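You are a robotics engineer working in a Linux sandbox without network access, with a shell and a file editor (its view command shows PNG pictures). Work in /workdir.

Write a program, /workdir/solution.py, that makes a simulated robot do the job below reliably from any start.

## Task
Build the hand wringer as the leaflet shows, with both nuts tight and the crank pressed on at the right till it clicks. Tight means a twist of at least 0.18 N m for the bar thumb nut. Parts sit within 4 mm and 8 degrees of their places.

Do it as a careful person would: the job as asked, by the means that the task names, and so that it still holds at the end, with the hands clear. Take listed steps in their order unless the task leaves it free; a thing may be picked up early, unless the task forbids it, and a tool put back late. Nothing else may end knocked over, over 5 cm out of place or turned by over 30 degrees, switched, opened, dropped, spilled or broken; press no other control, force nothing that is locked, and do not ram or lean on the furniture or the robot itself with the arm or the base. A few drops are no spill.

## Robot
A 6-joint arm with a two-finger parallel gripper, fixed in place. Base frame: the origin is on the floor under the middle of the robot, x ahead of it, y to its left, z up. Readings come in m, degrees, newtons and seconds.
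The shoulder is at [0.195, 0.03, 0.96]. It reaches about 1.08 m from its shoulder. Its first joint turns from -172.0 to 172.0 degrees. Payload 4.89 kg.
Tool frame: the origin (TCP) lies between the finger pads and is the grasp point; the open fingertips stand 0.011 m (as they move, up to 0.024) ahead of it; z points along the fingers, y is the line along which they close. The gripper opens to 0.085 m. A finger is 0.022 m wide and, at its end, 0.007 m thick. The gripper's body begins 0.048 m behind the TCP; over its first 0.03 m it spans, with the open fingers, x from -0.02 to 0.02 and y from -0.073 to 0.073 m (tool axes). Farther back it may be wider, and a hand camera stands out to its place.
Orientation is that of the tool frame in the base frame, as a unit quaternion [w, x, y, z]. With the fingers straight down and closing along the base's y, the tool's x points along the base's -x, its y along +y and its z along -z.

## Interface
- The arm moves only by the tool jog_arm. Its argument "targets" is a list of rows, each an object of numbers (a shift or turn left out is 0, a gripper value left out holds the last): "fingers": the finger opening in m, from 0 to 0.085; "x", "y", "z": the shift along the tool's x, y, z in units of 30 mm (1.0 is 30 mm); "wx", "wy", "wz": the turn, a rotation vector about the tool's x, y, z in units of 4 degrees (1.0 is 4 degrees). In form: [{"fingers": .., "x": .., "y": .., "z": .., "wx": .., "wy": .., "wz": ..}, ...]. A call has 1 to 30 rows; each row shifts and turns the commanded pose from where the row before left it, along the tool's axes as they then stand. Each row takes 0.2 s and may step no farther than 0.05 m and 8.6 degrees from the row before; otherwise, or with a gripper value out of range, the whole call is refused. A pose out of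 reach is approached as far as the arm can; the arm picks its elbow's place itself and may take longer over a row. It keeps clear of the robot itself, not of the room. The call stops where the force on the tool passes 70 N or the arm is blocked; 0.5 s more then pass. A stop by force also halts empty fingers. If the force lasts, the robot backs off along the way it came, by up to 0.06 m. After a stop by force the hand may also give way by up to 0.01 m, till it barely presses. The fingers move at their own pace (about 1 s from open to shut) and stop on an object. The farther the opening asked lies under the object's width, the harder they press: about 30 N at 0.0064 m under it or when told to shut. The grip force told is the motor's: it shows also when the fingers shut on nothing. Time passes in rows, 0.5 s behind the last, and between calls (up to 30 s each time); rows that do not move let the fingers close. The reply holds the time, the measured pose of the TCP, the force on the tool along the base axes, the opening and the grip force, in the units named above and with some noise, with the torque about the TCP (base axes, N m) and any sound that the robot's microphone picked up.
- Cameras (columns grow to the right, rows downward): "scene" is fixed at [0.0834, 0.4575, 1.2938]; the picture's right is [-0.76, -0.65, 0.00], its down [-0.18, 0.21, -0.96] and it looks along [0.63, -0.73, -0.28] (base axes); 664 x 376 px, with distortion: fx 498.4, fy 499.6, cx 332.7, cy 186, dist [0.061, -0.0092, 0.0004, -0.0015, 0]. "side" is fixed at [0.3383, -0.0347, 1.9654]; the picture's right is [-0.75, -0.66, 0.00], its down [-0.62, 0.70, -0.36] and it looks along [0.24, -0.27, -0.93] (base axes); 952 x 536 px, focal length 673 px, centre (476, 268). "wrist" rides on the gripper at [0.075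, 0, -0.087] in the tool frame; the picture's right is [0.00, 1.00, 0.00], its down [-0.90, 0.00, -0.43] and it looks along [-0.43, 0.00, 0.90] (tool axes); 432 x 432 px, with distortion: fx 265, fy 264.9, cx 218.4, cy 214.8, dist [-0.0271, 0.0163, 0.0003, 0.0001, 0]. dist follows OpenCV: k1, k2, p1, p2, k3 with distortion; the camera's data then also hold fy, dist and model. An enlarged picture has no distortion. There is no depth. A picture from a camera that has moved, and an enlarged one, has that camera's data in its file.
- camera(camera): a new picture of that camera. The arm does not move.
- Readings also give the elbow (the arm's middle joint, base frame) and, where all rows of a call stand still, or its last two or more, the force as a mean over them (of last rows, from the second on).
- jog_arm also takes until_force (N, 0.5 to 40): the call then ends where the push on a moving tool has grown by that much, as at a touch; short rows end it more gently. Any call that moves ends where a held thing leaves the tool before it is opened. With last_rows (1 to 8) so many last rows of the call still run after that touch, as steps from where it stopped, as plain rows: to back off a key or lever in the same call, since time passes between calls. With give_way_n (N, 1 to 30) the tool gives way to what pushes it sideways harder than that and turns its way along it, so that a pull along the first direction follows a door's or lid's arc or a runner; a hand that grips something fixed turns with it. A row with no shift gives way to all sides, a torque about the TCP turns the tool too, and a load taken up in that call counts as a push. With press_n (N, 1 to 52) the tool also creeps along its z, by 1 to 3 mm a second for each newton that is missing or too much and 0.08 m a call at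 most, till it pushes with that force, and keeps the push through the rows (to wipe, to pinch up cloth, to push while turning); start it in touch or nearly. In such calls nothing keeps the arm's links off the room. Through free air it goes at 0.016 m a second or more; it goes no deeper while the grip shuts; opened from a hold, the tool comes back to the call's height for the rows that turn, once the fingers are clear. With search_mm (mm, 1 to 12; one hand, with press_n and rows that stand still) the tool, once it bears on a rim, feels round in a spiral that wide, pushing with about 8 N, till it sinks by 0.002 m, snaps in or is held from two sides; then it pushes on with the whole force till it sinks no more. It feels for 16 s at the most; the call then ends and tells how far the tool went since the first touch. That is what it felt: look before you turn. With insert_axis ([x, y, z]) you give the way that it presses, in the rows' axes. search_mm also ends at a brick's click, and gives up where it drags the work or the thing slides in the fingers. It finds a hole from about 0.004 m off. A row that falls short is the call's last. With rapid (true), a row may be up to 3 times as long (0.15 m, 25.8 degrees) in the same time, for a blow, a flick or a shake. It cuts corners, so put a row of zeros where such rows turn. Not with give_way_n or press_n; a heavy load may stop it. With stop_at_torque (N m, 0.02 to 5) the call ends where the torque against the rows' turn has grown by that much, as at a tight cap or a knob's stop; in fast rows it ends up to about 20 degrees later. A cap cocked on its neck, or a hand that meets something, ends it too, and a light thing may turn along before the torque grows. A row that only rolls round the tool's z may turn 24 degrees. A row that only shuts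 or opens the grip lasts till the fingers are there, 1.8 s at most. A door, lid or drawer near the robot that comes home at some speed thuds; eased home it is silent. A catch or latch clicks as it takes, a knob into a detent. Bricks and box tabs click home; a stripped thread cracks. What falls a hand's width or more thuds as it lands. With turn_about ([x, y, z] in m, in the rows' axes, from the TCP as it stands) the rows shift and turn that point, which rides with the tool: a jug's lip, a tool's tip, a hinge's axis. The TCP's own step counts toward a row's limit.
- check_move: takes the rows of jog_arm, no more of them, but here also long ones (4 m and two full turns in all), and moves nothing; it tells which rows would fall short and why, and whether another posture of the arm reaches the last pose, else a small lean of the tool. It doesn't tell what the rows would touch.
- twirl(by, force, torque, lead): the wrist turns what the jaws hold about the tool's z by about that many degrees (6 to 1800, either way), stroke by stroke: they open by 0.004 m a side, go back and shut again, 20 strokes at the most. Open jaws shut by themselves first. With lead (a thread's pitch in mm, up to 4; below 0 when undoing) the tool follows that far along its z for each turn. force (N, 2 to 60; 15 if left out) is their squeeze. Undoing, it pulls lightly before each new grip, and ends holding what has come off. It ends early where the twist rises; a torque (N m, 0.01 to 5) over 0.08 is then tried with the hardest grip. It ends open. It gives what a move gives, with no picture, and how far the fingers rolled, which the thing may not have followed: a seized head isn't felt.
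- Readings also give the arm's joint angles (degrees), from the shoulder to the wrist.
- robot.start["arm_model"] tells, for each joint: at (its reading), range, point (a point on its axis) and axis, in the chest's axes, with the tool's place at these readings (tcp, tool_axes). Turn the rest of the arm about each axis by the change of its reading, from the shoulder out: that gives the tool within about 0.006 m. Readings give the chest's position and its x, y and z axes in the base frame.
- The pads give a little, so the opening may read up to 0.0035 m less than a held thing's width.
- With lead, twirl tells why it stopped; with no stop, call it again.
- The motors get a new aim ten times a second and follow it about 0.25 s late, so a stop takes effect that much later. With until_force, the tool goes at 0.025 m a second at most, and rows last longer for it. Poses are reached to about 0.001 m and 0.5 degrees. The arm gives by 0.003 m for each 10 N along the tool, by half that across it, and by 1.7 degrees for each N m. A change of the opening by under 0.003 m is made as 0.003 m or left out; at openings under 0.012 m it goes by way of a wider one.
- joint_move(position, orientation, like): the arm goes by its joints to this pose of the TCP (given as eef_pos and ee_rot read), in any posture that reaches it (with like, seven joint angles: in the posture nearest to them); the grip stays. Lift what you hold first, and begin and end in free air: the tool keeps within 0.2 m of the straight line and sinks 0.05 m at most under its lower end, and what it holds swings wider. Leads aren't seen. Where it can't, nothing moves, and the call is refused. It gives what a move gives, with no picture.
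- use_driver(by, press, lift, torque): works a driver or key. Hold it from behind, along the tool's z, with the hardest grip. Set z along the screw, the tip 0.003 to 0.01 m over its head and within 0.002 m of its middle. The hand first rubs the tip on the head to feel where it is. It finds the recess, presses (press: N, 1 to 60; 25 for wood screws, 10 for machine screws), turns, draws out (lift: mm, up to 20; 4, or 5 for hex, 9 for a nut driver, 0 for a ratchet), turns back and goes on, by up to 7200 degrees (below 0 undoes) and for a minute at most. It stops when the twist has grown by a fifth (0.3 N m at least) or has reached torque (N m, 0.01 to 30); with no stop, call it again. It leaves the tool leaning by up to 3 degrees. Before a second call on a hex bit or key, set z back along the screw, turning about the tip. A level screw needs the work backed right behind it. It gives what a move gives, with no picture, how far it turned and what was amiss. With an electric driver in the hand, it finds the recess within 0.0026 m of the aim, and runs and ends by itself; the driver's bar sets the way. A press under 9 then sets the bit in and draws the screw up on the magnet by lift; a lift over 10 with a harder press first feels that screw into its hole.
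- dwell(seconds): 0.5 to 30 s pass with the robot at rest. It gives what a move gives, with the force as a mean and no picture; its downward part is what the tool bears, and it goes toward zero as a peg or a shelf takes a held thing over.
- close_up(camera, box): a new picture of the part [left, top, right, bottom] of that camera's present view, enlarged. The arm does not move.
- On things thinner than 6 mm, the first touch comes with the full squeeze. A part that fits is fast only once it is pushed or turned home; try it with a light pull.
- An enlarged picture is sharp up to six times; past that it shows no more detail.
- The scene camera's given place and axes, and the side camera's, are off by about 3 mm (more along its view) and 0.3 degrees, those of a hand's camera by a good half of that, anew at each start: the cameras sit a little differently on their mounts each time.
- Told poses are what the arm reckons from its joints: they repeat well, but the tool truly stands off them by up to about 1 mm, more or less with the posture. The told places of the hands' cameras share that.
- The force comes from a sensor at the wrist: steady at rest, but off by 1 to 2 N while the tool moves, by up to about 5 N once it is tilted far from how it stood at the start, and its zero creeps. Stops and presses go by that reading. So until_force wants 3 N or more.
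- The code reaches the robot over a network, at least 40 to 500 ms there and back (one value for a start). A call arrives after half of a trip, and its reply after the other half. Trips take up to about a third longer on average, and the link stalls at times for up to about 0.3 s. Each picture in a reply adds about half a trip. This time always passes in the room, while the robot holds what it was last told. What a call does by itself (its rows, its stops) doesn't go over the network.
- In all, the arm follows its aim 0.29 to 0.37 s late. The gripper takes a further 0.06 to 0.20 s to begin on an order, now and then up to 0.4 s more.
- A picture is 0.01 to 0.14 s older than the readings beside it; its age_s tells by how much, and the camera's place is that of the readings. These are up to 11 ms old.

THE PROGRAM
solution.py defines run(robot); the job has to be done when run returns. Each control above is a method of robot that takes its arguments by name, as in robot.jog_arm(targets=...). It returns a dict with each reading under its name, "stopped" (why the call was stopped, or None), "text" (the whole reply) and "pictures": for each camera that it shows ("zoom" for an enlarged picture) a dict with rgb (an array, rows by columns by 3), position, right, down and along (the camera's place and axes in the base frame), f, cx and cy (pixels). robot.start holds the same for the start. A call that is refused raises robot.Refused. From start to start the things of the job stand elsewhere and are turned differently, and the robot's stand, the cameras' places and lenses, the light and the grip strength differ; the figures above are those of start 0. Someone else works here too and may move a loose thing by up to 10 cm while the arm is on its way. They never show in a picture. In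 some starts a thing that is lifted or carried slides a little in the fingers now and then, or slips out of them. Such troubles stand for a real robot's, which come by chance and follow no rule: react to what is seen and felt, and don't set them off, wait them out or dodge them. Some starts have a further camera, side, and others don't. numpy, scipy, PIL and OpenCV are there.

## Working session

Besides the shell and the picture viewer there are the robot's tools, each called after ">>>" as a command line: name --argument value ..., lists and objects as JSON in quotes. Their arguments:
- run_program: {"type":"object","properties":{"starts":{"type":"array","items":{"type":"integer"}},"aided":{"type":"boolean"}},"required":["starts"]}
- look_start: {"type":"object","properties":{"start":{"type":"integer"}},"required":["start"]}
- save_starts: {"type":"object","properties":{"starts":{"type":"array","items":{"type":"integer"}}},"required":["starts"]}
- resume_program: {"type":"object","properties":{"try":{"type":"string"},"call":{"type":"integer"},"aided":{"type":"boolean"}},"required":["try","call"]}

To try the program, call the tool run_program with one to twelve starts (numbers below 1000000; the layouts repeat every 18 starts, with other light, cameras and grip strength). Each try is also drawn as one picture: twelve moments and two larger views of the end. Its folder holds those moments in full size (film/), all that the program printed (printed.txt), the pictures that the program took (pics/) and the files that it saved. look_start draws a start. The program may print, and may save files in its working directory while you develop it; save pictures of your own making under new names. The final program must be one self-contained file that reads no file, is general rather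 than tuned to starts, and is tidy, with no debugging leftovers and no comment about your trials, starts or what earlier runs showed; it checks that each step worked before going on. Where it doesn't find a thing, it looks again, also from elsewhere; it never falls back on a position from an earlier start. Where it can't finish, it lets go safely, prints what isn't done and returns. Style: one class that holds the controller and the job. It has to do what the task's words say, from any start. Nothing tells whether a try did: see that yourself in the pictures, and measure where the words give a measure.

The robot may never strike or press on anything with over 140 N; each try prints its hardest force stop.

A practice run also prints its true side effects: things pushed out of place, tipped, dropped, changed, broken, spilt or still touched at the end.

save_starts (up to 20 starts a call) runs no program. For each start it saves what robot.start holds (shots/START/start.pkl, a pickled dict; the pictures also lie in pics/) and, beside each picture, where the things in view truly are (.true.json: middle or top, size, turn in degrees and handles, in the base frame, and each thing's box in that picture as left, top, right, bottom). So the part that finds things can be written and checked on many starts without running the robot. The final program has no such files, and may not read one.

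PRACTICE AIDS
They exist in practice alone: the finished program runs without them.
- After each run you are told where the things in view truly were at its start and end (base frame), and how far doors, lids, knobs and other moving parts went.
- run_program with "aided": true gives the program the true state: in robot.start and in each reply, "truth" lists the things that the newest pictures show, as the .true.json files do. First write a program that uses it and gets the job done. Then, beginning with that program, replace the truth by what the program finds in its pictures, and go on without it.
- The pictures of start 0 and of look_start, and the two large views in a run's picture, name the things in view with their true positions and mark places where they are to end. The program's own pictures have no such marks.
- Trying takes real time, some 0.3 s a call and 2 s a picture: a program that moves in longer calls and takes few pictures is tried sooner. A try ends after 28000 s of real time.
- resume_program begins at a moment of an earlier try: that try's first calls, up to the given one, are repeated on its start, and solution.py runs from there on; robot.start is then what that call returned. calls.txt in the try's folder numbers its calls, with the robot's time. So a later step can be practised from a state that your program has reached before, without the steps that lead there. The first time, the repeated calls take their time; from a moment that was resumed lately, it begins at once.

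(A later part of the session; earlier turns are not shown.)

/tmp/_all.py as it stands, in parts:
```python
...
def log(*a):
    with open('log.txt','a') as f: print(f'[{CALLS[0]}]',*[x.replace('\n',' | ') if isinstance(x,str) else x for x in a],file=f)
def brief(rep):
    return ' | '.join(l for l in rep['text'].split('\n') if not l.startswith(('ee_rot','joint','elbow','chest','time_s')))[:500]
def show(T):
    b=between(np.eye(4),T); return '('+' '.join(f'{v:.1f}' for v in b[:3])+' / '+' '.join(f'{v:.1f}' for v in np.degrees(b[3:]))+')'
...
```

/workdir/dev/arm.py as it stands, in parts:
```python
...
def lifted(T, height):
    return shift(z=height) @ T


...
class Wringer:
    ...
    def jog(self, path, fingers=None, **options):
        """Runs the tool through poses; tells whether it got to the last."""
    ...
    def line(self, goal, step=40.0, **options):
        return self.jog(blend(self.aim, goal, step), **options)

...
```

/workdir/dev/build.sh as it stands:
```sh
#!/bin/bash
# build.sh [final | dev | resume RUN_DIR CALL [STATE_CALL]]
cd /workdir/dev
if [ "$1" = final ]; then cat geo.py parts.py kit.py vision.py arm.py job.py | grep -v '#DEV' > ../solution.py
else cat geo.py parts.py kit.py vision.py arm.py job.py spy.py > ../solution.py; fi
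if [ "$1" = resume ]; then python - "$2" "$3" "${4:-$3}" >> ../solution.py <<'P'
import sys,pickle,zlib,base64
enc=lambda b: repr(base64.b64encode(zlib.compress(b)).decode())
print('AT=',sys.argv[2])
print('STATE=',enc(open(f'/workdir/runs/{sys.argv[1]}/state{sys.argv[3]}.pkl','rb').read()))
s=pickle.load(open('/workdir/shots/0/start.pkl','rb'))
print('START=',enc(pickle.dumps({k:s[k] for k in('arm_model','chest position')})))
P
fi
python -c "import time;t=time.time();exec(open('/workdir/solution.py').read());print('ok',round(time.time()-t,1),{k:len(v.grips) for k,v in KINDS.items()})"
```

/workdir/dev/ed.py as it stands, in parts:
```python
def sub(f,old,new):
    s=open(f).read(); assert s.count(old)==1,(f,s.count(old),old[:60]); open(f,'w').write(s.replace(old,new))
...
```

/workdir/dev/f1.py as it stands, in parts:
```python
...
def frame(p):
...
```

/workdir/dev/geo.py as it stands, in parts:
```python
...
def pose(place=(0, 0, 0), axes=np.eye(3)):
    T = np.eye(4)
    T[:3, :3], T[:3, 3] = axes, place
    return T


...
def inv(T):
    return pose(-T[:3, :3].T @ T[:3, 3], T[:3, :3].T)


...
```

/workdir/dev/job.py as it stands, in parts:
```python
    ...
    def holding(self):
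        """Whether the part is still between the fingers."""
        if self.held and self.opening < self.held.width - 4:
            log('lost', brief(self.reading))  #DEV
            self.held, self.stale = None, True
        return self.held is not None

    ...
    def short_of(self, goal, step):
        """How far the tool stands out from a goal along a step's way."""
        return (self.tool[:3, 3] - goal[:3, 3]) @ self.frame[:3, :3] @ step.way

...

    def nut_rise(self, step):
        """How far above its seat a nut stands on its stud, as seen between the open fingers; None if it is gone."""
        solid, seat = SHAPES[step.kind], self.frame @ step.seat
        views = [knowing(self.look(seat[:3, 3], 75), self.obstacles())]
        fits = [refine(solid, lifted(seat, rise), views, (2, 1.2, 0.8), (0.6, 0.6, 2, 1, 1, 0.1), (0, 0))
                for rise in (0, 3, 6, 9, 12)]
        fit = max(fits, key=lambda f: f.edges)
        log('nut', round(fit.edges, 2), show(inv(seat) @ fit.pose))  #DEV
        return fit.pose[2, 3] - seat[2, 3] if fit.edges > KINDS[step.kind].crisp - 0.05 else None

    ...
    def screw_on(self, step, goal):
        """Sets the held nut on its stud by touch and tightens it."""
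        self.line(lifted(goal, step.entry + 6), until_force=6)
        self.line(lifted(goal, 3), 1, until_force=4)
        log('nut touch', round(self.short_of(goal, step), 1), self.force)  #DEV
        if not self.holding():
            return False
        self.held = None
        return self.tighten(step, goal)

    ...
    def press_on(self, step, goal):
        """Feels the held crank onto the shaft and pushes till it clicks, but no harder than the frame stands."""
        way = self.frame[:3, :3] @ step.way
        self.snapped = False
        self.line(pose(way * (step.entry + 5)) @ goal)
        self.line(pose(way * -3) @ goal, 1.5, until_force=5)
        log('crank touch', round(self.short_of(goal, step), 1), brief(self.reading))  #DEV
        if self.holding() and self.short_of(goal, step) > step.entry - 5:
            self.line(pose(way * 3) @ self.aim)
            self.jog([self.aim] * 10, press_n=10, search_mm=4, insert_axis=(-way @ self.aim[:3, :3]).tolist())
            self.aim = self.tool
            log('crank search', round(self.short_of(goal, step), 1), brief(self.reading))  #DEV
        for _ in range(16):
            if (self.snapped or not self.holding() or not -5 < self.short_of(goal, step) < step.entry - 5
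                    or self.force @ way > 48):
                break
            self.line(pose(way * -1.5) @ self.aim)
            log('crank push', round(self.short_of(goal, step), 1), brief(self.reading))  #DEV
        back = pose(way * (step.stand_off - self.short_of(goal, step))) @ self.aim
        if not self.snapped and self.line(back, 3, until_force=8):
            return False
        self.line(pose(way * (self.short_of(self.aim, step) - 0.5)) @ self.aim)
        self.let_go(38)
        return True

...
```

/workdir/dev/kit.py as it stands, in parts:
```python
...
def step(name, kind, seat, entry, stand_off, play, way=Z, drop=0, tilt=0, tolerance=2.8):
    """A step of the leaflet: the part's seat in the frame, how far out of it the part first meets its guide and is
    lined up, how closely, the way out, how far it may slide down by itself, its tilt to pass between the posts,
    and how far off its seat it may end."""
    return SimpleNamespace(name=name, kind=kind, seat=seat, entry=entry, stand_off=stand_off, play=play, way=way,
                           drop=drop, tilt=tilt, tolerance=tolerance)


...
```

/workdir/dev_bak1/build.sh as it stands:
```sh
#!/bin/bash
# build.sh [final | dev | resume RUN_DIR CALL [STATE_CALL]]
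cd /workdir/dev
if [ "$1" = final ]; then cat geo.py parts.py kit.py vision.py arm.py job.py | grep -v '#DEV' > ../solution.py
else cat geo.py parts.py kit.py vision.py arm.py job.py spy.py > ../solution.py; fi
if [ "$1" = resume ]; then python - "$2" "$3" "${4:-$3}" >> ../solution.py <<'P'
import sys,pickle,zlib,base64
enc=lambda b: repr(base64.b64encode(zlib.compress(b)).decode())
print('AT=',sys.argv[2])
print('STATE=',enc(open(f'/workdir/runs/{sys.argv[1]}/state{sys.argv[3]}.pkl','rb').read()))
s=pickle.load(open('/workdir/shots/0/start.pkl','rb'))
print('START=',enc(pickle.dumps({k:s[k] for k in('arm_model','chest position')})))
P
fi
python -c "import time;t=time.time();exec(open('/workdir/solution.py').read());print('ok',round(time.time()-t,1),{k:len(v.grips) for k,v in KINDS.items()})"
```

```bash
cd /workdir; grep -h -A2 "nut touch" runs/023_*/log.txt runs/015_*/log.txt | cut -c1-330 | head -80
```

```text
[487] nut touch 14.0 [-0.9  0.4  0.8]
[488] twirl eef_pos: [0.6271, -0.1594, 1.0962] | ft_force: [-1.2, 1.1, 0.3] | mean force: [-1.18, 1.16, 0.41] | moment: [-0.14, -0.18, -0.01] | opening: 0.0377 | finger_force: 0.1 | fingers rolled: 700.0 | strokes: 6
[489] nut 0.53 (-0.3 0.3 5.3 / 0.1 -0.2 0.0)
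--
[526] nut touch 13.2 [-0.7  0.4 -0.5]
[527] twirl eef_pos: [0.6729, -0.3396, 1.0943] | ft_force: [-0.4, 1.6, 0.2] | mean force: [-0.65, 1.65, -0.11] | moment: [-0.22, -0.07, -0.01] | opening: 0.0377 | finger_force: 0.1 | fingers rolled: 700.0 | strokes: 5
[528] nut 0.6 (0.2 -0.3 6.1 / 0.0 0.2 -0.0)
--
[342] nut touch 9.4 [-0.4  0.5 -0.1]
[343] twirl eef_pos: [0.5264, -0.2597, 1.0921] | ft_force: [0.2, 0.5, -0.4] | mean force: [0.43, 0.89, -0.5] | moment: [-0.05, 0.02, 0.01] | opening: 0.0372 | finger_force: 0.0 | fingers rolled: 700.0 | strokes: 5
[344] nut 0.61 (0.2 -0.4 5.2 / 0.1 0.2 0.0)
--
[403] nut touch 8.1 [-0.3  0.9  0.3]
[404] twirl eef_pos: [0.5732, -0.4397, 1.0888] | ft_force: [-0.4, 0.4, -0.3] | mean force: [-0.4, 0.45, -0.4] | moment: [-0.05, -0.07, 0.01] | opening: 0.0376 | finger_force: 0.0 | fingers rolled: 700.0 | strokes: 5
[405] nut 0.62 (0.2 -0.5 5.8 / 0.0 0.2 0.0)
--
[451] nut touch 13.3 [-0.9 -0.1 -0.7]
[452] twirl eef_pos: [0.5267, -0.2104, 1.0938] | ft_force: [0.4, -0.9, -1.0] | mean force: [0.06, -1.06, -1.03] | moment: [0.15, 0.05, -0.01] | opening: 0.0381 | finger_force: 0.0 | fingers rolled: 700.0 | strokes: 5
[453] nut 0.66 (0.4 -0.4 6.4 / 0.2 0.1 0.0)
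--
[488] nut touch 8.6 [ 0.2 -0.9 -0.5]
[489] twirl eef_pos: [0.5723, -0.39, 1.0903] | ft_force: [-0.4, -0.3, -1.2] | mean force: [-0.32, -0.35, -1.17] | moment: [0.09, -0.07, 0.0] | opening: 0.0375 | finger_force: 0.0 | fingers rolled: 700.0 | strokes: 5
[490] nut 0.62 (0.2 -0.2 5.7 / 0.0 0.2 0.0)
--
[411] nut touch 12.3 [-0.5 -0.1  0.5]
[412] twirl eef_pos: [0.5771, -0.1599, 1.0949] | ft_force: [-0.5, 0.1, 0.5] | mean force: [-0.54, 0.15, 0.35] | moment: [-0.03, -0.05, -0.03] | opening: 0.0377 | finger_force: 0.1 | fingers rolled: 700.0 | strokes: 6
[413] nut 0.61 (-0.5 0.1 6.7 / 0.0 -0.2 -0.0)
--
[450] nut touch 7.7 [0.3 0.2 0.5]
[451] twirl eef_pos: [0.6231, -0.3405, 1.0904] | ft_force: [0.5, 0.2, -0.7] | mean force: [0.56, 0.34, -0.45] | moment: [-0.01, 0.08, -0.03] | opening: 0.0377 | finger_force: 0.1 | fingers rolled: 700.0 | strokes: 5
[452] nut 0.61 (0.1 -0.0 6.0 / -0.0 0.2 0.0)
--
[402] nut touch 13.6 [-1.2  0.5  0.4]
[403] twirl eef_pos: [0.5281, -0.3102, 1.0979] | ft_force: [-0.8, 0.3, 0.4] | mean force: [-0.64, 0.23, 0.34] | moment: [-0.04, -0.12, 0.01] | opening: 0.0378 | finger_force: 0.0 | fingers rolled: 700.0 | strokes: 5
[404] nut 0.58 (0.2 -0.3 5.6 / 0.2 0.2 0.0)
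--
[509] nut touch 8.6 [-0.6  0.2  0.4]
[510] twirl eef_pos: [0.5732, -0.4903, 1.0906] | ft_force: [-0.5, -0.1, 0.4] | mean force: [-0.61, 0.01, 0.34] | moment: [0.02, -0.07, 0.0] | opening: 0.0378 | finger_force: 0.1 | fingers rolled: 700.0 | strokes: 5
[511] nut 0.59 (0.5 -0.6 6.7 / 0.0 0.2 -0.0)
--
[313] nut touch 14.0 [-0.3 -0.3  0. ]
[314] !! twirl eef_pos: [0.6808, -0.2115, 1.0939] | ft_force: [-0.2, 0.3, -0.1] | mean force: [-0.26, 0.1, -0.02] | moment: [-0.06, -0.03, 0.02] | opening: 0.0 | finger_force: 29.2 | heard: thud | fingers rolled: 150.0 | strokes: 2 | stopped: the grip shut on nothing
[314] twirl eef_pos: [0.6808, -0.2115, 1.0939] | ft_force: [-0.2, 0.3, -0.1] | mean force: [-0.26, 0.1, -0.02] | moment: [-0.06, -0.03, 0.02] | opening: 0.0 | finger_force: 29.2 | heard: thud | fingers rolled: 150.0 | strokes: 2 | stopped: the grip shut on nothing
--
[354] nut touch 14.0 [-0.2 -0.1  0.4]
[355] twirl eef_pos: [0.6778, -0.2096, 1.0945] | ft_force: [0.2, -0.1, -1.1] | mean force: [0.16, -0.05, -1.28] | moment: [-0.02, 0.02, 0.02] | opening: 0.0374 | finger_force: 0.3 | fingers rolled: 700.0 | strokes: 6
[356] nut 0.54 (-0.3 0.3 5.2 / 0.1 -0.2 -0.0)
--
[412] nut touch 7.6 [-0.4 -0.3 -0.4]
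[413] twirl eef_pos: [0.724, -0.3902, 1.0886] | ft_force: [0.1, -1.1, -0.8] | mean force: [-0.03, -1.1, -0.88] | moment: [0.12, 0.0, 0.01] | opening: 0.0374 | finger_force: 0.1 | fingers rolled: 700.0 | strokes: 5
[414] nut 0.6 (0.2 0.0 5.5 / -0.0 0.2 -0.0)
--
[343] nut touch 8.1 [-0.4 -0.1  0.3]
[344] twirl eef_pos: [0.6278, -0.21, 1.0884] | ft_force: [-0.4, -0.3, -0.1] | mean force: [-0.42, -0.26, -0.14] | moment: [0.03, -0.05, 0.0] | opening: 0.0376 | finger_force: 0.1 | fingers rolled: 700.0 | strokes: 6
[345] nut 0.61 (-0.3 0.3 5.5 / 0.0 -0.2 -0.0)
--
[400] nut touch 8.6 [ 0.4 -0.1  0.2]
[401] twirl eef_pos: [0.6741, -0.3907, 1.0891] | ft_force: [0.0, -0.3, 0.3] | mean force: [-0.48, -0.13, 0.22] | moment: [0.06, 0.0, 0.01] | opening: 0.0376 | finger_force: 0.0 | fingers rolled: 700.0 | strokes: 5
[402] nut 0.59 (0.2 0.0 5.7 / -0.1 0.2 0.0)
--
[308] nut touch 12.9 [-0.9  0.7  0.6]
[309] twirl eef_pos: [0.5269, -0.1601, 1.0939] | ft_force: [-0.5, 0.2, 1.0] | mean force: [-0.5, 0.23, 1.16] | moment: [-0.03, -0.08, 0.03] | opening: 0.0372 | finger_force: 0.0 | fingers rolled: 700.0 | strokes: 5
[310] nut 0.64 (0.7 0.2 6.3 / -0.0 0.3 -0.0)
--
[344] nut touch 12.6 [0.4 0.7 0.6]
[345] twirl eef_pos: [0.5732, -0.3399, 1.094] | ft_force: [0.3, 1.1, 1.2] | mean force: [0.33, 1.1, 1.3] | moment: [-0.16, 0.02, 0.0] | opening: 0.0376 | finger_force: 0.0 | fingers rolled: 700.0 | strokes: 6
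[346] nut 0.64 (-0.4 0.2 5.7 / -0.1 -0.2 0.0)
--
[404] nut touch 12.6 [ 0.1  0.1 -0.6]
[405] twirl eef_pos: [0.577, -0.2598, 1.0953] | ft_force: [-0.2, 0.2, 0.2] | mean force: [-0.05, 0.08, 0.21] | moment: [-0.01, -0.03, 0.01] | opening: 0.0376 | finger_force: 0.1 | fingers rolled: 700.0 | strokes: 5
[406] nut 0.66 (0.2 -0.6 5.7 / 0.2 0.2 0.0)
--
[479] nut touch 9.1 [-0.6 -0.1  0.2]
[480] twirl eef_pos: [0.6227, -0.4401, 1.0899] | ft_force: [-0.4, 0.3, -0.5] | mean force: [-0.29, 0.36, -0.54] | moment: [-0.01, -0.05, -0.01] | opening: 0.0376 | finger_force: 0.0 | fingers rolled: 700.0 | strokes: 6
[481] nut 0.63 (-0.5 0.0 6.0 / -0.1 -0.2 -0.0)
--
[335] nut touch 13.7 [-0.8 -0.7  1.1]
[336] twirl eef_pos: [0.4778, -0.2097, 1.0951] | ft_force: [-0.3, -0.7, 0.1] | mean force: [-0.39, -0.66, 0.24] | moment: [0.1, -0.04, 0.01] | opening: 0.0376 | finger_force: 0.1 | fingers rolled: 700.0 | strokes: 5
[337] nut 0.64 (0.3 0.1 6.3 / -0.1 0.3 -0.0)
--
```

```bash
cd /workdir/dev; export OMP_NUM_THREADS=1; cat ed.py; python - <<'E'
from ed import *
sub('job.py','''        """Sets the held nut on its stud by touch and tightens it."""
        self.line(lifted(goal, step.entry + 6), until_force=6)
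        self.line(lifted(goal, 3), 1, until_force=4)
        log('nut touch', round(self.short_of(goal, step), 1), self.force)  #DEV
''','''        """Feels the held nut onto its stud and tightens it."""
        self.line(lifted(goal, step.entry + 6), until_force=6)
        self.line(lifted(goal, 3), 1, until_force=4)
        log('nut touch', round(self.short_of(goal, step), 1), self.force)  #DEV
        if self.holding() and self.short_of(goal, step) > step.entry:
            self.feel_round(step, 2)
            log('nut search', round(self.short_of(goal, step), 1), show(inv(goal) @ self.tool), brief(self.reading))  #DEV
''')
sub('job.py','''            self.line(pose(way * 3) @ self.aim)
            self.jog([self.aim] * 10, press_n=10, search_mm=4, insert_axis=(-way @ self.aim[:3, :3]).tolist())
            self.aim = self.tool
''','''            self.feel_round(step, 4)
''')
sub('job.py','''    def nut_rise(self, step):''','''    def feel_round(self, step, width):
        """Feels round with a held part that bears on the end of its stud or shaft, till it slips onto it."""
        way = self.frame[:3, :3] @ step.way
        self.line(pose(way * 3) @ self.aim)
        self.jog([self.aim] * 10, press_n=10, search_mm=width, insert_axis=(-way @ self.aim[:3, :3]).tolist())
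        self.aim = self.tool

    def nut_rise(self, step):''')
E
./build.sh; cat ev.sh; cat p1.py
```

```text
def sub(f,old,new):
    s=open(f).read(); assert s.count(old)==1,(f,s.count(old),old[:60]); open(f,'w').write(s.replace(old,new))
def cut(f,a,b,new):
    s=open(f).read(); i=s.index(a); j=s.index(b,i); open(f,'w').write(s[:i]+new+s[j:])
ok 2.1 {'pressure roller': 260, 'drive roller': 260, 'top bar': 756, 'drip pan': 616, 'crank': 5536, 'pressure block': 3772, 'bearing block': 3764, 'thumb nut': 3960}
#!/bin/bash
# notable events of a run
grep -E 'DROPPED|measure|plan |frame search|NO ROUTE|FAIL|blocked|no seating|follow|lost|lower|inspect|=====|shove|gripped' $1/log.txt | sed -E 's/ +/ /g; s/np.float64//g; s/ eef_pos.*//' | awk '
/=====/ {if(odd) printf "%s", buf; buf=$0 "\n"; odd=0; m=0; next}
/DROPPED|lost|NO ROUTE|FAIL|blocked|no seating|follow|plan None|frame search|shove/ {odd=1}
/lower/ && !/\(0, 0\)/ {odd=1}
/gripped|plan False/ {next}
{l=$0; sub(/^\[[0-9]+\] /,"",l); key=substr(l,1,9); cnt[key]++; buf=buf substr($0,1,150) "\n"}
END {if(odd) printf "%s", buf}'
from data import *
globals().update(boot('geo','parts','kit','vision','arm','job','spy'))
cal=pickle.load(open('calib.pkl','rb')); res={}
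for f in ('r1.pkl','r2.pkl'): res.update(pickle.load(open(f,'rb')))
start=pickle.load(open('../shots/0/start.pkl','rb'))
def desc(w,p):
    T=p.lie@p.grip.pose; tip=apply(p.grip.pose,(0,0,fingertip(p.grip.width)))
    return f"sl{np.degrees(np.arccos(-T[2,2].clip(-1,1))):.0f} c{p.grip.cost:.1f} o{p.opening} tip{tip.round().astype(int).tolist()}".replace(', ',',')
for run in cal:
    if run.split('start')[-1] not in sys.argv[1].split(','): continue
    w=Wringer(SimpleNamespace(start=start)); w.site=w.frame=cal[run][0]
    for (r,i),(k,T) in res.items():
        if r==run:
            t=w.note_loose(k,w.levelled(k,lifted(T,-min(0,w.height(SHAPES[k],T)))))
    print(run)
    for st in STEPS:
        thing=[t for t in w.loose if t.kind==st.kind][0]; out=[]; t0=time.time()
        for n in range(5):
            p=w.grip_plan(st,thing)
            if p is None: out.append('NONE'); break
            out.append(desc(w,p))
            if p.target is None:
                s=w.seatings[id(p.grip)]; out.append(f"drop{s.drop} z{(s.seat@p.grip.pose)[:3,2].round(2)} x{(s.seat@p.grip.pose)[:3,0].round(1)}"); break
            thing.pose=w.levelled(st.kind,p.target); out.append(f"-> {apply(inv(w.frame),p.target[:3,3]).round()} sl{np.degrees(np.arccos(-(p.target@p.grip.pose)[2,2].clip(-1,1))):.0f};")
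        if len(sys.argv)>2 or len(out)!=2 or time.time()-t0>3: print('  ',st.name[:12],f'{time.time()-t0:.1f}s',*out,flush=True)
        w.loose.remove(thing); w.built.append(st)
```

>>> run_program --starts '[65,54,55,59,60,61]'

```text
start 65: the program ran to its end; ended at 1135 s after 465 calls; force stops 0; side effects: none; picture: runs/029_start65/film.png
truly, at the start (base frame, m): drip pan middle [0.495, -0.25, 0.901], turned -87.0 degrees; bearing block middle [0.451, -0.14, 0.905], turned 85.0 degrees; pressure block middle [0.63, -0.09, 0.909], turned -95.0 degrees; bearing block middle [0.559, -0.074, 0.905], turned 46.0 degrees; pressure block middle [0.7, -0.09, 0.909], turned -5.0 degrees; drive roller middle [0.59, 0.07, 0.915], turned -90.0 degrees; pressure roller middle [0.59, -0.01, 0.915], turned -90.0 degrees; top bar middle [0.544, -0.695, 0.903], turned -142.0 degrees; bar thumb nut middle [0.599, -0.54, 0.899], turned 135.0 degrees; bar thumb nut middle [0.659, -0.511, 0.899], turned 87.0 degrees; wringer crank middle [0.476, -0.482, 0.903], turned 47.0 degrees; wringer frame middle [0.65, -0.25, 0.98], turned -90.0 degrees; hand wringer work board middle [0.59, -0.28, 0.896], turned -90.0 degrees
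truly, at the end (base frame, m): drip pan middle [0.65, -0.25, 0.916], turned -90.0 degrees; bearing block middle [0.65, -0.16, 0.955], turned 90.0 degrees; pressure block middle [0.65, -0.34, 1.028], turned -90.0 degrees; bearing block middle [0.65, -0.339, 0.955], turned 90.0 degrees; pressure block middle [0.65, -0.16, 1.028], turned 90.0 degrees; drive roller middle [0.651, -0.262, 0.962], turned 180.0 degrees; pressure roller middle [0.649, -0.249, 0.999], turned -180.0 degrees; top bar middle [0.651, -0.25, 1.06], turned -90.0 degrees; bar thumb nut middle [0.673, -0.34, 1.065], turned 170.0 degrees; bar thumb nut middle [0.627, -0.16, 1.065], turned 111.0 degrees; wringer crank middle [0.65, -0.385, 0.939], turned 178.0 degrees; wringer frame middle [0.65, -0.25, 0.98], turned -90.0 degrees; hand wringer work board middle [0.59, -0.28, 0.896], turned -90.0 degrees
truly, parts that move: counter zero key slides from 0 (shut) to 3 (open) mm: -0 at the start, -0 to -0 on the way, -0 at the end; token counter switch turns from 0 (shut) to 40 (open) degrees: -0 at the start, -0 to -0 on the way, -0 at the end; ticket printer switch turns from 0 (shut) to 40 (open) degrees: 40 at the start, 40 to 40 on the way, 40 at the end; token counter weighing pan slides from -2 (shut) to 24 (open) mm: 0 at the start, 0 to 0 on the way, 0 at the end
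built 11

start 54: the program ran to its end; ended at 1198 s after 531 calls; force stops 0; side effects: none; picture: runs/029_start54/film.png
truly, at the start (base frame, m): drip pan middle [0.544, -0.352, 0.901], turned 0.0 degrees; bearing block middle [0.502, -0.136, 0.905], turned -166.0 degrees; pressure block middle [0.676, -0.154, 0.909], turned 15.0 degrees; bearing block middle [0.603, -0.229, 0.905], turned 38.0 degrees; pressure block middle [0.761, -0.155, 0.909], turned 31.0 degrees; drive roller middle [0.64, 0.02, 0.915], turned -90.0 degrees; pressure roller middle [0.64, -0.06, 0.915], turned -90.0 degrees; top bar middle [0.692, -0.687, 0.905], turned -25.0 degrees; bar thumb nut middle [0.555, -0.602, 0.899], turned -109.0 degrees; bar thumb nut middle [0.729, -0.567, 0.899], turned 109.0 degrees; wringer crank middle [0.496, -0.512, 0.902], turned -12.0 degrees
truly, at the end (base frame, m): drip pan middle [0.701, -0.3, 0.916], turned -90.0 degrees; bearing block middle [0.701, -0.39, 0.955], turned -90.0 degrees; pressure block middle [0.7, -0.21, 1.028], turned 90.0 degrees; bearing block middle [0.701, -0.21, 0.955], turned 90.0 degrees; pressure block middle [0.7, -0.39, 1.029], turned 90.0 degrees; drive roller middle [0.701, -0.312, 0.962], turned 180.0 degrees; pressure roller middle [0.7, -0.3, 0.999], turned -180.0 degrees; top bar middle [0.7, -0.3, 1.06], turned -90.0 degrees; bar thumb nut middle [0.677, -0.21, 1.065], turned -73.0 degrees; bar thumb nut middle [0.723, -0.39, 1.065], turned 130.0 degrees; wringer crank middle [0.701, -0.435, 0.939], turned -178.0 degrees; wringer frame middle [0.7, -0.3, 0.98], turned -90.0 degrees; hand wringer work board middle [0.64, -0.33, 0.896], turned -90.0 degrees
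truly, parts that move: counter zero key slides from 0 (shut) to 3 (open) mm: -0 at the start, -0 to -0 on the way, -0 at the end; token counter switch turns from 0 (shut) to 40 (open) degrees: -0 at the start, -0 to -0 on the way, -0 at the end; ticket printer switch turns from 0 (shut) to 40 (open) degrees: 40 at the start, 40 to 40 on the way, 40 at the end; token counter weighing pan slides from -2 (shut) to 24 (open) mm: 0 at the start, 0 to 0 on the way, 0 at the end
built 11

start 55: the program ran to its end; ended at 1158 s after 487 calls; force stops 0; side effects: none; picture: runs/029_start55/film.png
truly, at the start (base frame, m): drip pan middle [0.485, -0.282, 0.901], turned 71.0 degrees; bearing block middle [0.423, -0.145, 0.901], turned 85.0 degrees; pressure block middle [0.63, -0.14, 0.909], turned -95.0 degrees; bearing block middle [0.559, -0.124, 0.905], turned 16.0 degrees; pressure block middle [0.702, -0.46, 0.909], turned -84.0 degrees; drive roller middle [0.59, 0.02, 0.915], turned -90.0 degrees; pressure roller middle [0.59, -0.06, 0.915], turned -90.0 degrees; top bar middle [0.782, -0.623, 0.893], turned -93.0 degrees; bar thumb nut middle [0.579, -0.601, 0.899], turned 28.0 degrees; bar thumb nut middle [0.661, -0.665, 0.899], turned 42.0 degrees; wringer crank middle [0.484, -0.52, 0.903], turned -12.0 degrees
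truly, at the end (base frame, m): drip pan middle [0.65, -0.3, 0.916], turned 90.0 degrees; bearing block middle [0.65, -0.21, 0.955], turned -90.0 degrees; pressure block middle [0.65, -0.21, 1.028], turned -90.0 degrees; bearing block middle [0.65, -0.39, 0.955], turned 90.0 degrees; pressure block middle [0.65, -0.39, 1.028], turned -90.0 degrees; drive roller middle [0.651, -0.312, 0.962], turned 180.0 degrees; pressure roller middle [0.65, -0.301, 0.999], turned 180.0 degrees; top bar middle [0.65, -0.3, 1.06], turned -90.0 degrees; bar thumb nut middle [0.627, -0.21, 1.065], turned 66.0 degrees; bar thumb nut middle [0.673, -0.39, 1.065], turned 42.0 degrees; wringer crank middle [0.65, -0.435, 0.939], turned -180.0 degrees; wringer frame middle [0.65, -0.3, 0.98], turned -90.0 degrees; hand wringer work board middle [0.59, -0.33, 0.896], turned -90.0 degrees
truly, parts that move: counter zero key slides from 0 (shut) to 3 (open) mm: -0 at the start, -0 to -0 on the way, -0 at the end; token counter switch turns from 0 (shut) to 40 (open) degrees: -0 at the start, -0 to -0 on the way, -0 at the end; token counter weighing pan slides from -2 (shut) to 24 (open) mm: 0 at the start, 0 to 0 on the way, 0 at the end; print key slides from 0 (shut) to 3 (open) mm: -0 at the start, -0 to -0 on the way, -0 at the end
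built 11

start 59: the program ran to its end; ended at 1242 s after 511 calls; force stops 0; side effects: none; picture: runs/029_start59/film.png
truly, at the start (base frame, m): drip pan middle [0.539, -0.444, 0.901], turned 4.0 degrees; bearing block middle [0.35, -0.098, 0.905], turned 122.0 degrees; pressure block middle [0.53, -0.09, 0.909], turned -95.0 degrees; bearing block middle [0.441, -0.132, 0.905], turned 36.0 degrees; pressure block middle [0.6, -0.09, 0.909], turned -5.0 degrees; drive roller middle [0.49, 0.07, 0.915], turned -90.0 degrees; pressure roller middle [0.49, -0.01, 0.915], turned -90.0 degrees; top bar middle [0.444, -0.679, 0.905], turned -167.0 degrees; bar thumb nut middle [0.474, -0.542, 0.899], turned -89.0 degrees; bar thumb nut middle [0.631, -0.596, 0.899], turned 29.0 degrees; wringer crank middle [0.381, -0.494, 0.903], turned 16.0 degrees; wringer frame middle [0.55, -0.25, 0.98], turned -90.0 degrees; hand wringer work board middle [0.49, -0.28, 0.896], turned -90.0 degrees
truly, at the end (base frame, m): drip pan middle [0.55, -0.251, 0.916], turned -90.0 degrees; bearing block middle [0.55, -0.34, 0.955], turned -90.0 degrees; pressure block middle [0.55, -0.341, 1.028], turned -90.0 degrees; bearing block middle [0.55, -0.16, 0.955], turned 90.0 degrees; pressure block middle [0.55, -0.16, 1.029], turned 90.0 degrees; drive roller middle [0.551, -0.262, 0.962], turned 180.0 degrees; pressure roller middle [0.549, -0.251, 0.999], turned 180.0 degrees; top bar middle [0.551, -0.25, 1.06], turned 90.0 degrees; bar thumb nut middle [0.527, -0.16, 1.065], turned -52.0 degrees; bar thumb nut middle [0.573, -0.34, 1.065], turned 24.0 degrees; wringer crank middle [0.551, -0.385, 0.939], turned 176.0 degrees; wringer frame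 middle [0.55, -0.25, 0.98], turned -90.0 degrees; hand wringer work board middle [0.49, -0.28, 0.896], turned -90.0 degrees
truly, parts that move: token counter switch turns from 0 (shut) to 40 (open) degrees: -0 at the start, -0 to -0 on the way, -0 at the end; counter zero key slides from 0 (shut) to 3 (open) mm: -0 at the start, -0 to -0 on the way, -0 at the end; token counter weighing pan slides from -2 (shut) to 24 (open) mm: 0 at the start, 0 to 0 on the way, 0 at the end; ticket printer switch turns from 0 (shut) to 40 (open) degrees: 40 at the start, 40 to 40 on the way, 40 at the end; print key slides from 0 (shut) to 3 (open) mm: -0 at the start, -0 to -0 on the way, -0 at the end
built 11

start 60: the program ran to its end; ended at 1276 s after 453 calls; force stops 0; side effects: none; picture: runs/029_start60/film.png
truly, at the start (base frame, m): drip pan middle [0.427, -0.205, 0.901], turned -87.0 degrees; bearing block middle [0.35, -0.035, 0.905], turned 155.0 degrees; pressure block middle [0.53, -0.04, 0.909], turned -95.0 degrees; bearing block middle [0.45, -0.04, 0.905], turned 6.0 degrees; pressure block middle [0.6, -0.04, 0.909], turned -5.0 degrees; drive roller middle [0.49, 0.12, 0.915], turned -90.0 degrees; pressure roller middle [0.49, 0.04, 0.915], turned -90.0 degrees; top bar middle [0.463, -0.626, 0.905], turned 165.0 degrees; bar thumb nut middle [0.473, -0.475, 0.899], turned -144.0 degrees; bar thumb nut middle [0.631, -0.55, 0.899], turned 45.0 degrees; wringer crank middle [0.382, -0.393, 0.903], turned 56.0 degrees; hand wringer leaflet middle [0.75, -0.02, 1.013], turned -90.0 degrees; wringer frame middle [0.55, -0.2, 0.98], turned -90.0 degrees
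truly, at the end (base frame, m): drip pan middle [0.55, -0.2, 0.916], turned -90.0 degrees; bearing block middle [0.551, -0.29, 0.955], turned 90.0 degrees; pressure block middle [0.549, -0.11, 1.029], turned -90.0 degrees; bearing block middle [0.55, -0.11, 0.955], turned 90.0 degrees; pressure block middle [0.55, -0.29, 1.029], turned 90.0 degrees; drive roller middle [0.551, -0.212, 0.962], turned -180.0 degrees; pressure roller middle [0.549, -0.2, 0.999], turned -180.0 degrees; top bar middle [0.55, -0.2, 1.06], turned 90.0 degrees; bar thumb nut middle [0.527, -0.11, 1.065], turned -116.0 degrees; bar thumb nut middle [0.573, -0.29, 1.065], turned 68.0 degrees; wringer crank middle [0.551, -0.335, 0.939], turned -13.0 degrees; wringer frame middle [0.55, -0.2, 0.98], turned -90.0 degrees; hand wringer work board middle [0.49, -0.23, 0.896], turned -90.0 degrees
truly, parts that move: counter zero key slides from 0 (shut) to 3 (open) mm: -0 at the start, -0 to -0 on the way, -0 at the end; token counter switch turns from 0 (shut) to 40 (open) degrees: -0 at the start, -0 to -0 on the way, -0 at the end; clothes peg jaw turns from 0 (shut) to 16 (open) degrees: -0 at the start, -0 to -0 on the way, -0 at the end; ticket printer switch turns from 0 (shut) to 40 (open) degrees: 40 at the start, 40 to 40 on the way, 40 at the end; token counter weighing pan slides from -2 (shut) to 24 (open) mm: 0 at the start, 0 to 0 on the way, 0 at the end; print key slides from 0 (shut) to 3 (open) mm: -0 at the start, -0 to -0 on the way, -0 at the end
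built 11

start 61: the program ran to its end; ended at 1090 s after 465 calls; force stops 0; side effects: none; picture: runs/029_start61/film.png
truly, at the start (base frame, m): drip pan middle [0.427, -0.261, 0.901], turned -85.0 degrees; bearing block middle [0.42, -0.132, 0.905], turned -70.0 degrees; pressure block middle [0.566, -0.089, 0.909], turned 31.0 degrees; bearing block middle [0.491, -0.073, 0.905], turned -51.0 degrees; pressure block middle [0.632, -0.09, 0.909], turned 86.0 degrees; drive roller middle [0.54, 0.07, 0.915], turned -90.0 degrees; pressure roller middle [0.54, -0.01, 0.915], turned -90.0 degrees; top bar middle [0.533, -0.675, 0.905], turned -76.0 degrees; bar thumb nut middle [0.534, -0.512, 0.899], turned 33.0 degrees; bar thumb nut middle [0.673, -0.58, 0.899], turned -118.0 degrees; wringer crank middle [0.422, -0.439, 0.903], turned -45.0 degrees
truly, at the end (base frame, m): drip pan middle [0.601, -0.249, 0.916], turned -90.0 degrees; bearing block middle [0.6, -0.16, 0.955], turned -90.0 degrees; pressure block middle [0.6, -0.34, 1.028], turned 90.0 degrees; bearing block middle [0.6, -0.34, 0.955], turned -90.0 degrees; pressure block middle [0.6, -0.16, 1.029], turned 90.0 degrees; drive roller middle [0.6, -0.262, 0.962], turned 180.0 degrees; pressure roller middle [0.599, -0.251, 0.999], turned 180.0 degrees; top bar middle [0.6, -0.251, 1.06], turned -90.0 degrees; bar thumb nut middle [0.577, -0.16, 1.065], turned 63.0 degrees; bar thumb nut middle [0.623, -0.34, 1.065], turned -84.0 degrees; wringer crank middle [0.6, -0.385, 0.939], turned 176.0 degrees; wringer frame middle [0.6, -0.25, 0.98], turned -90.0 degrees; hand wringer work board middle [0.54, -0.28, 0.896], turned -90.0 degrees
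truly, parts that move: counter zero key slides from 0 (shut) to 3 (open) mm: -0 at the start, -0 to -0 on the way, -0 at the end; token counter switch turns from 0 (shut) to 40 (open) degrees: -0 at the start, -0 to -0 on the way, -0 at the end; ticket printer switch turns from 0 (shut) to 40 (open) degrees: 40 at the start, 40 to 40 on the way, 40 at the end; print key slides from 0 (shut) to 3 (open) mm: -0 at the start, -0 to -0 on the way, -0 at the end; token counter weighing pan slides from -2 (shut) to 24 (open) mm: 0 at the start, 0 to 0 on the way, 0 at the end
built 11
```

```bash
cd /workdir; rm -rf dev_bak4; mkdir dev_bak4; cp dev/*.py dev/*.sh dev_bak4/; for s in 65 54 55 59 60 61; do echo "## $s"; grep -h -E "nut touch|nut search" runs/029_start$s/log.txt | sed -E 's/eef_pos[^|]*\|//; s/moment[^|]*\|//; s/mean force[^|]*\|//' | cut -c1-330; done
```

```text
## 65
[317] nut touch 12.5 [-0.7  1.1  0.1]
[319] nut search 8.0 (1.4 -0.5 -8.0 / 0.1 0.0 0.3)  ft_force: [-0.7, 0.9, 7.4] |   opening: 0.0243 | finger_force: 36.9 | the tool went since the first touch: [0.0, 0.0, -0.0006]
[366] nut touch 8.6 [-0.7  0.8  0.9]
## 54
[378] nut touch 12.6 [-0.1  0.3  0.6]
[380] nut search 7.4 (1.1 -0.1 -7.4 / 0.1 -0.3 0.1)  ft_force: [0.2, 0.2, 0.8] |   opening: 0.0245 | finger_force: 38.0 | the tool went since the first touch: [-0.0013, 0.0006, -0.0051] | stopped in row 10: it sank and bears again, or is held from two sides; the commanded pose is now the measured one
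[425] nut touch 9.1 [-0.3  1.2  0.6]
## 55
[351] nut touch 14.8 [0.2 0.  0.5]
[353] nut search 9.5 (0.8 -0.2 -9.5 / 0.0 -0.3 0.0)  ft_force: [0.5, -0.8, 1.0] |   opening: 0.0252 | finger_force: 37.7 | the tool went since the first touch: [-0.0016, 0.0012, -0.0049] | stopped in row 10: it sank and bears again, or is held from two sides; the commanded pose is now the measured one
[416] nut touch 7.8 [ 0.4 -0.2  0.2]
## 59
[397] nut touch 7.6 [ 0.6 -0.4  0.9]
[438] nut touch 8.6 [0.2 0.  1. ]
## 60
[333] nut touch 12.9 [0.  0.4 0.7]
[335] nut search 8.1 (1.4 -0.3 -8.1 / -0.2 -0.4 -0.2)  ft_force: [0.3, 0.2, 1.2] |   opening: 0.0253 | finger_force: 36.9 | the tool went since the first touch: [-0.002, 0.0007, -0.005] | stopped in row 10: it sank and bears again, or is held from two sides; the commanded pose is now the measured one
[378] nut touch 7.9 [-0.1  0.6  0.8]
## 61
[349] nut touch 8.1 [-2.3  1.2 -0.3]
[390] nut touch 12.7 [-0.4 -0.3 -1.5]
[392] nut search 7.6 (0.9 0.8 -7.6 / 0.1 -0.4 1.4)  ft_force: [2.5, -4.5, 5.2] |   opening: 0.0251 | finger_force: 34.7 | the tool went since the first touch: [-0.0001, 0.0001, -0.0007]
```

```bash
cd /workdir; for s in 65 54 55 59 60 61; do echo "## $s"; dev/ev.sh runs/029_start$s | cut -c1-130; done
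```

```text
## 65
[385] ===== crank 983.6
[391] measure crank 3 0.75 0.87 (-207.0 -231.9 12.1 / 33.3 -80.7 38.2) 0.1
[391] plan True 993.9
[411] measure crank 3 0.78 0.9 (-162.4 -248.9 0.1 / -64.3 -77.1 77.1) 0.0
[420] no seating
[420] no seating
[433] follow frame [0.9, 0.87] (0.3 0.1 0.0 / -0.0 -0.0 -0.0)
[439] measure crank 3 0.78 0.92 (-139.7 -222.5 0.4 / -90.2 -0.6 0.3) 0.4
[464] inspect crank 3 0.89 473 (0.4 -0.5 -0.1 / -0.1 0.1 -0.2) 0.7
## 54
[4] NO ROUTE (-271.8 -100.1 351.1 / -0.3 168.0 -0.1) (17.9 1.0 314.8 / 0.3 -165.0 0.2) [15.0, -inf]
[12] ===== drip pan 17.9
[30] measure drip pan 3 0.71 0.68 (-156.0 -51.9 0.7 / 0.0 -0.7 90.2) -0.0
[41] !! jog_arm
[41] no seating after line-up False
[41] lost
[59] measure drip pan 3 0.7 0.74 (-153.5 -52.5 -0.4 / -0.6 0.4 90.0) -1.0
[82] lower drip pan (0, 0) drop 0 short 0.5 [-0.2 -0.2 -1.9] [-0.04, -0.02, 0.0] True
[90] inspect drip pan 3 0.78 803 (0.2 0.1 0.0 / 0.0 -0.1 0.2) 0.4
[90] ===== left bearing block 150.9
[96] measure bearing block 3 0.84 0.93 (-97.4 70.8 0.3 / -0.2 -0.1 128.4) 0.2
[113] lower left bearing block (0, 0) drop 0 short 105.9 [-1.5 2. -0.3] [-0.22, -0.2, -0.18] True
[119] lower left bearing block (0, 0.7) drop 0 short 0.9 [-1.3 1.4 -1. ] [-0.18, -0.25, -0.14] True
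[127] inspect left bearing block 3 0.92 454 (0.2 0.6 0.4 / -0.1 -0.2 0.1) 0.7
[297] ===== top bar 497.4
[303] measure top bar 3 0.9 0.95 (-6.8 -386.7 2.0 / -0.1 0.0 65.1) 1.8
[311] lost
[329] measure top bar 3 0.9 0.94 (-22.4 -370.8 2.1 / -0.1 -0.0 64.5) 2.0
[350] lower top bar (0, 0) drop 0 short 0.7 [ 0.2 0.1 -2.6] [-0.12, 0.02, -0.01] True
[358] inspect top bar 3 0.73 896 (-0.1 -0.2 1.1 / 0.0 -0.2 0.1) 1.2
[444] ===== crank 1035.6
[450] measure crank 3 0.79 0.85 (-223.3 -184.8 7.5 / -9.3 -90.1 -5.5) 0.2
[450] plan True 1044.8
[470] measure crank 3 0.79 0.89 (-159.6 -256.3 0.7 / -53.4 -90.1 90.1) 0.7
[480] !! jog_arm
[480] no seating after line-up False
[480] lost
[498] measure crank 3 0.8 0.91 (-133.6 -209.4 0.5 / -72.2 -65.3 65.2) 0.5
[521] !! jog_arm
[521] crank search 1.0
[530] inspect crank 3 0.87 448 (1.2 -0.3 0.6 / -0.2 0.6 -0.5) 1.3
## 55
[198] ===== left pressure block 346.4
[204] measure pressure block 3 0.73 0.9 (52.3 -159.8 0.2 / 0.1 -0.1 6.1) 0.1
[213] NO ROUTE (58.6 -159.1 73.3 / 8.9 -164.9 1.1) (4.8 90.0 216.5 / -0.1 -164.3 -0.1) [(13.9), (5.5)]
[213] no seating after line-up False
[213] NO ROUTE (58.6 -159.1 73.3 / 8.9 -164.9 1.1) (-4.8 90.0 216.5 / 178.3 -0.1 24.5) [(13.9), (5.5)]
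[213] no seating after line-up False
[226] follow frame [0.84, 0.8] (0.2 -0.1 -0.1 / -0.0 -0.1 0.0)
[232] measure pressure block 3 0.63 0.91 (-19.9 160.0 0.6 / 0.1 -0.1 -4.9) 0.3
[254] lower left pressure block (0, 0) drop 0 short -0.0 [0.5 0.4 2.6] [-0.12, 0.1, -0.03] True
[262] inspect left pressure block 3 0.86 485 (-0.4 -0.4 0.3 / -0.2 -0.2 -0.4) 0.6
## 59
[63] ===== left bearing block 119.0
[69] measure bearing block 3 0.87 0.92 (-109.1 118.4 0.5 / -0.1 -0.1 126.3) 0.4
[89] lower left bearing block (0, 0) drop 8 short 97.2 [-0.8 -1.1 1.5] [0.11, 0.09, 0.11] True
[92] lower left bearing block (0, 0.7) drop 8 short 94.2 [-1.2 -0.7 1.9] [0.15, 0.08, 0.14] True
[95] lower left bearing block (0, -0.7) drop 8 short 97.8 [-0.7 -1.2 1.2] [0.17, 0.01, 0.16] True
[99] lower left bearing block (0.9, 0) drop 8 short 95.2 [-0.6 -0.3 1.7] [0.08, 0.12, 0.06] True
[102] lower left bearing block (-0.9, 0) drop 8 short 93.8 [-0.3 -1.1 0.9] [0.15, 0.06, 0.14] True
[105] lower left bearing block (0, 1.5) drop 8 short 95.1 [-0.7 -1.5 1. ] [0.12, 0.06, 0.1] True
[108] lower left bearing block (0, -1.5) drop 8 short 97.8 [-0.6 -0.5 1.8] [0.09, 0.09, 0.11] True
[112] lower left bearing block (1, 1) drop 8 short 97.8 [-0.3 -0.6 2. ] [0.09, 0.12, 0.09] True
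[116] lower left bearing block (-1, -1) drop 8 short 97.8 [-0.5 -0.9 1.6] [0.13, 0.09, 0.15] True
[120] lower left bearing block (1, -1) drop 8 short 97.6 [-0.5 -0.8 1.6] [0.11, 0.08, 0.11] True
[124] lower left bearing block (-1, 1) drop 8 short 97.7 [-0.4 -0.6 1.8] [0.1, 0.12, 0.1] True
[138] lower left bearing block (0, 0) drop 8 short -0.3 [-0.4 -0.6 1.7] [0.13, 0.11, 0.11] False
[146] inspect left bearing block 3 0.89 446 (0.0 0.3 0.2 / 0.1 -0.2 0.2) 0.4
[284] ===== right pressure block 518.1
[290] measure pressure block 3 0.68 0.95 (-20.1 160.0 0.1 / -0.0 -0.0 -5.0) 0.0
[310] lower right pressure block (0, 0) drop 0 short 6.4 [ 0.1 -0.6 2.4] [0.06, 0.03, 0.01] True
[314] lower right pressure block (0, 0.7) drop 0 short 6.3 [ 0.3 -0.6 1.9] [0.1, 0.06, 0.04] True
[318] lower right pressure block (0, -0.7) drop 0 short 6.3 [ 0.3 -0.8 1.8] [0.09, 0.05, 0.03] True
[321] lower right pressure block (0.9, 0) drop 0 short 6.2 [ 0. -1. 1.8] [0.18, 0.02, 0.05] True
[324] lower right pressure block (-0.9, 0) drop 0 short 6.3 [ 0.2 -0.3 1.6] [0.11, 0.02, 0.03] True
[328] lower right pressure block (0, 1.5) drop 0 short 6.5 [ 0.2 -0.5 1.6] [0.07, 0.03, 0.02] True
[332] lower right pressure block (0, -1.5) drop 0 short -0.1 [-0.5 0.1 1. ] [0.05, 0.02, 0.04] True
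[340] inspect right pressure block 3 0.9 458 (0.2 -0.6 -0.0 / -0.1 0.1 0.2) 0.6
## 60
[128] ===== drive roller 291.9
[134] measure drive roller 3 0.67 0.73 (-72.5 319.9 22.4 / -6.2 5.9 89.8) 3.1
[158] lower drive roller (0, 0) drop 0 short 3.8 [ 0. 0.5 -0.4] [-0.18, -0.01, 0.01] True
[162] lower drive roller (0, 0.7) drop 0 short 3.8 [ 0.4 -0.5 -0.4] [-0.09, 0.04, 0.01] True
[166] lower drive roller (0, -0.7) drop 0 short 4.0 [0.5 0.1 0.1] [-0.16, -0.02, 0.06] True
[170] lower drive roller (0.9, 0) drop 0 short 3.5 [ 0.1 0.7 -0.9] [-0.16, 0.02, 0.0] True
[178] inspect drive roller 3 0.82 382 (-0.4 0.5 -0.1 / -0.5 0.0 0.0) 1.1
## 61
[14] ===== drip pan 21.7
[32] measure drip pan 3 0.74 0.76 (-173.0 -11.2 -1.9 / 0.0 -0.0 4.7) -2.0
[58] lower drip pan (0, 0) drop 0 short 5.2 [ 0.1 -0.1 -2.2] [-0.02, 0.0, 0.0] True
[62] lower drip pan (0, 0.7) drop 0 short 0.8 [-1.1 -0.3 -1.6] [0.05, -0.12, 0.0] True
[70] inspect drip pan 3 0.74 840 (-0.3 -0.6 0.6 / -0.3 0.3 -0.1) 1.2
[241] ===== right pressure block 402.4
[247] measure pressure block 3 0.59 0.91 (-34.0 161.2 0.3 / -0.2 -0.1 121.4) 0.3
[267] lower right pressure block (0, 0) drop 0 short 5.8 [ 0. -0.1 -0.6] [0.02, 0.0, -0.02] True
[271] lower right pressure block (0, 0.7) drop 0 short 6.5 [ 0.2 -0.6 0. ] [0.01, 0.0, -0.02] True
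[274] lower right pressure block (0, -0.7) drop 0 short 6.2 [2.8 1.1 0. ] [-0.04, -0.07, -0.02] True
[278] lower right pressure block (0.9, 0) drop 0 short 0.7 [ 0.6 -0.3 -1.2] [-0.02, 0.0, -0.01] True
[286] inspect right pressure block 3 0.92 489 (-0.6 0.4 -0.1 / 0.0 -0.1 -0.1) 0.7
```

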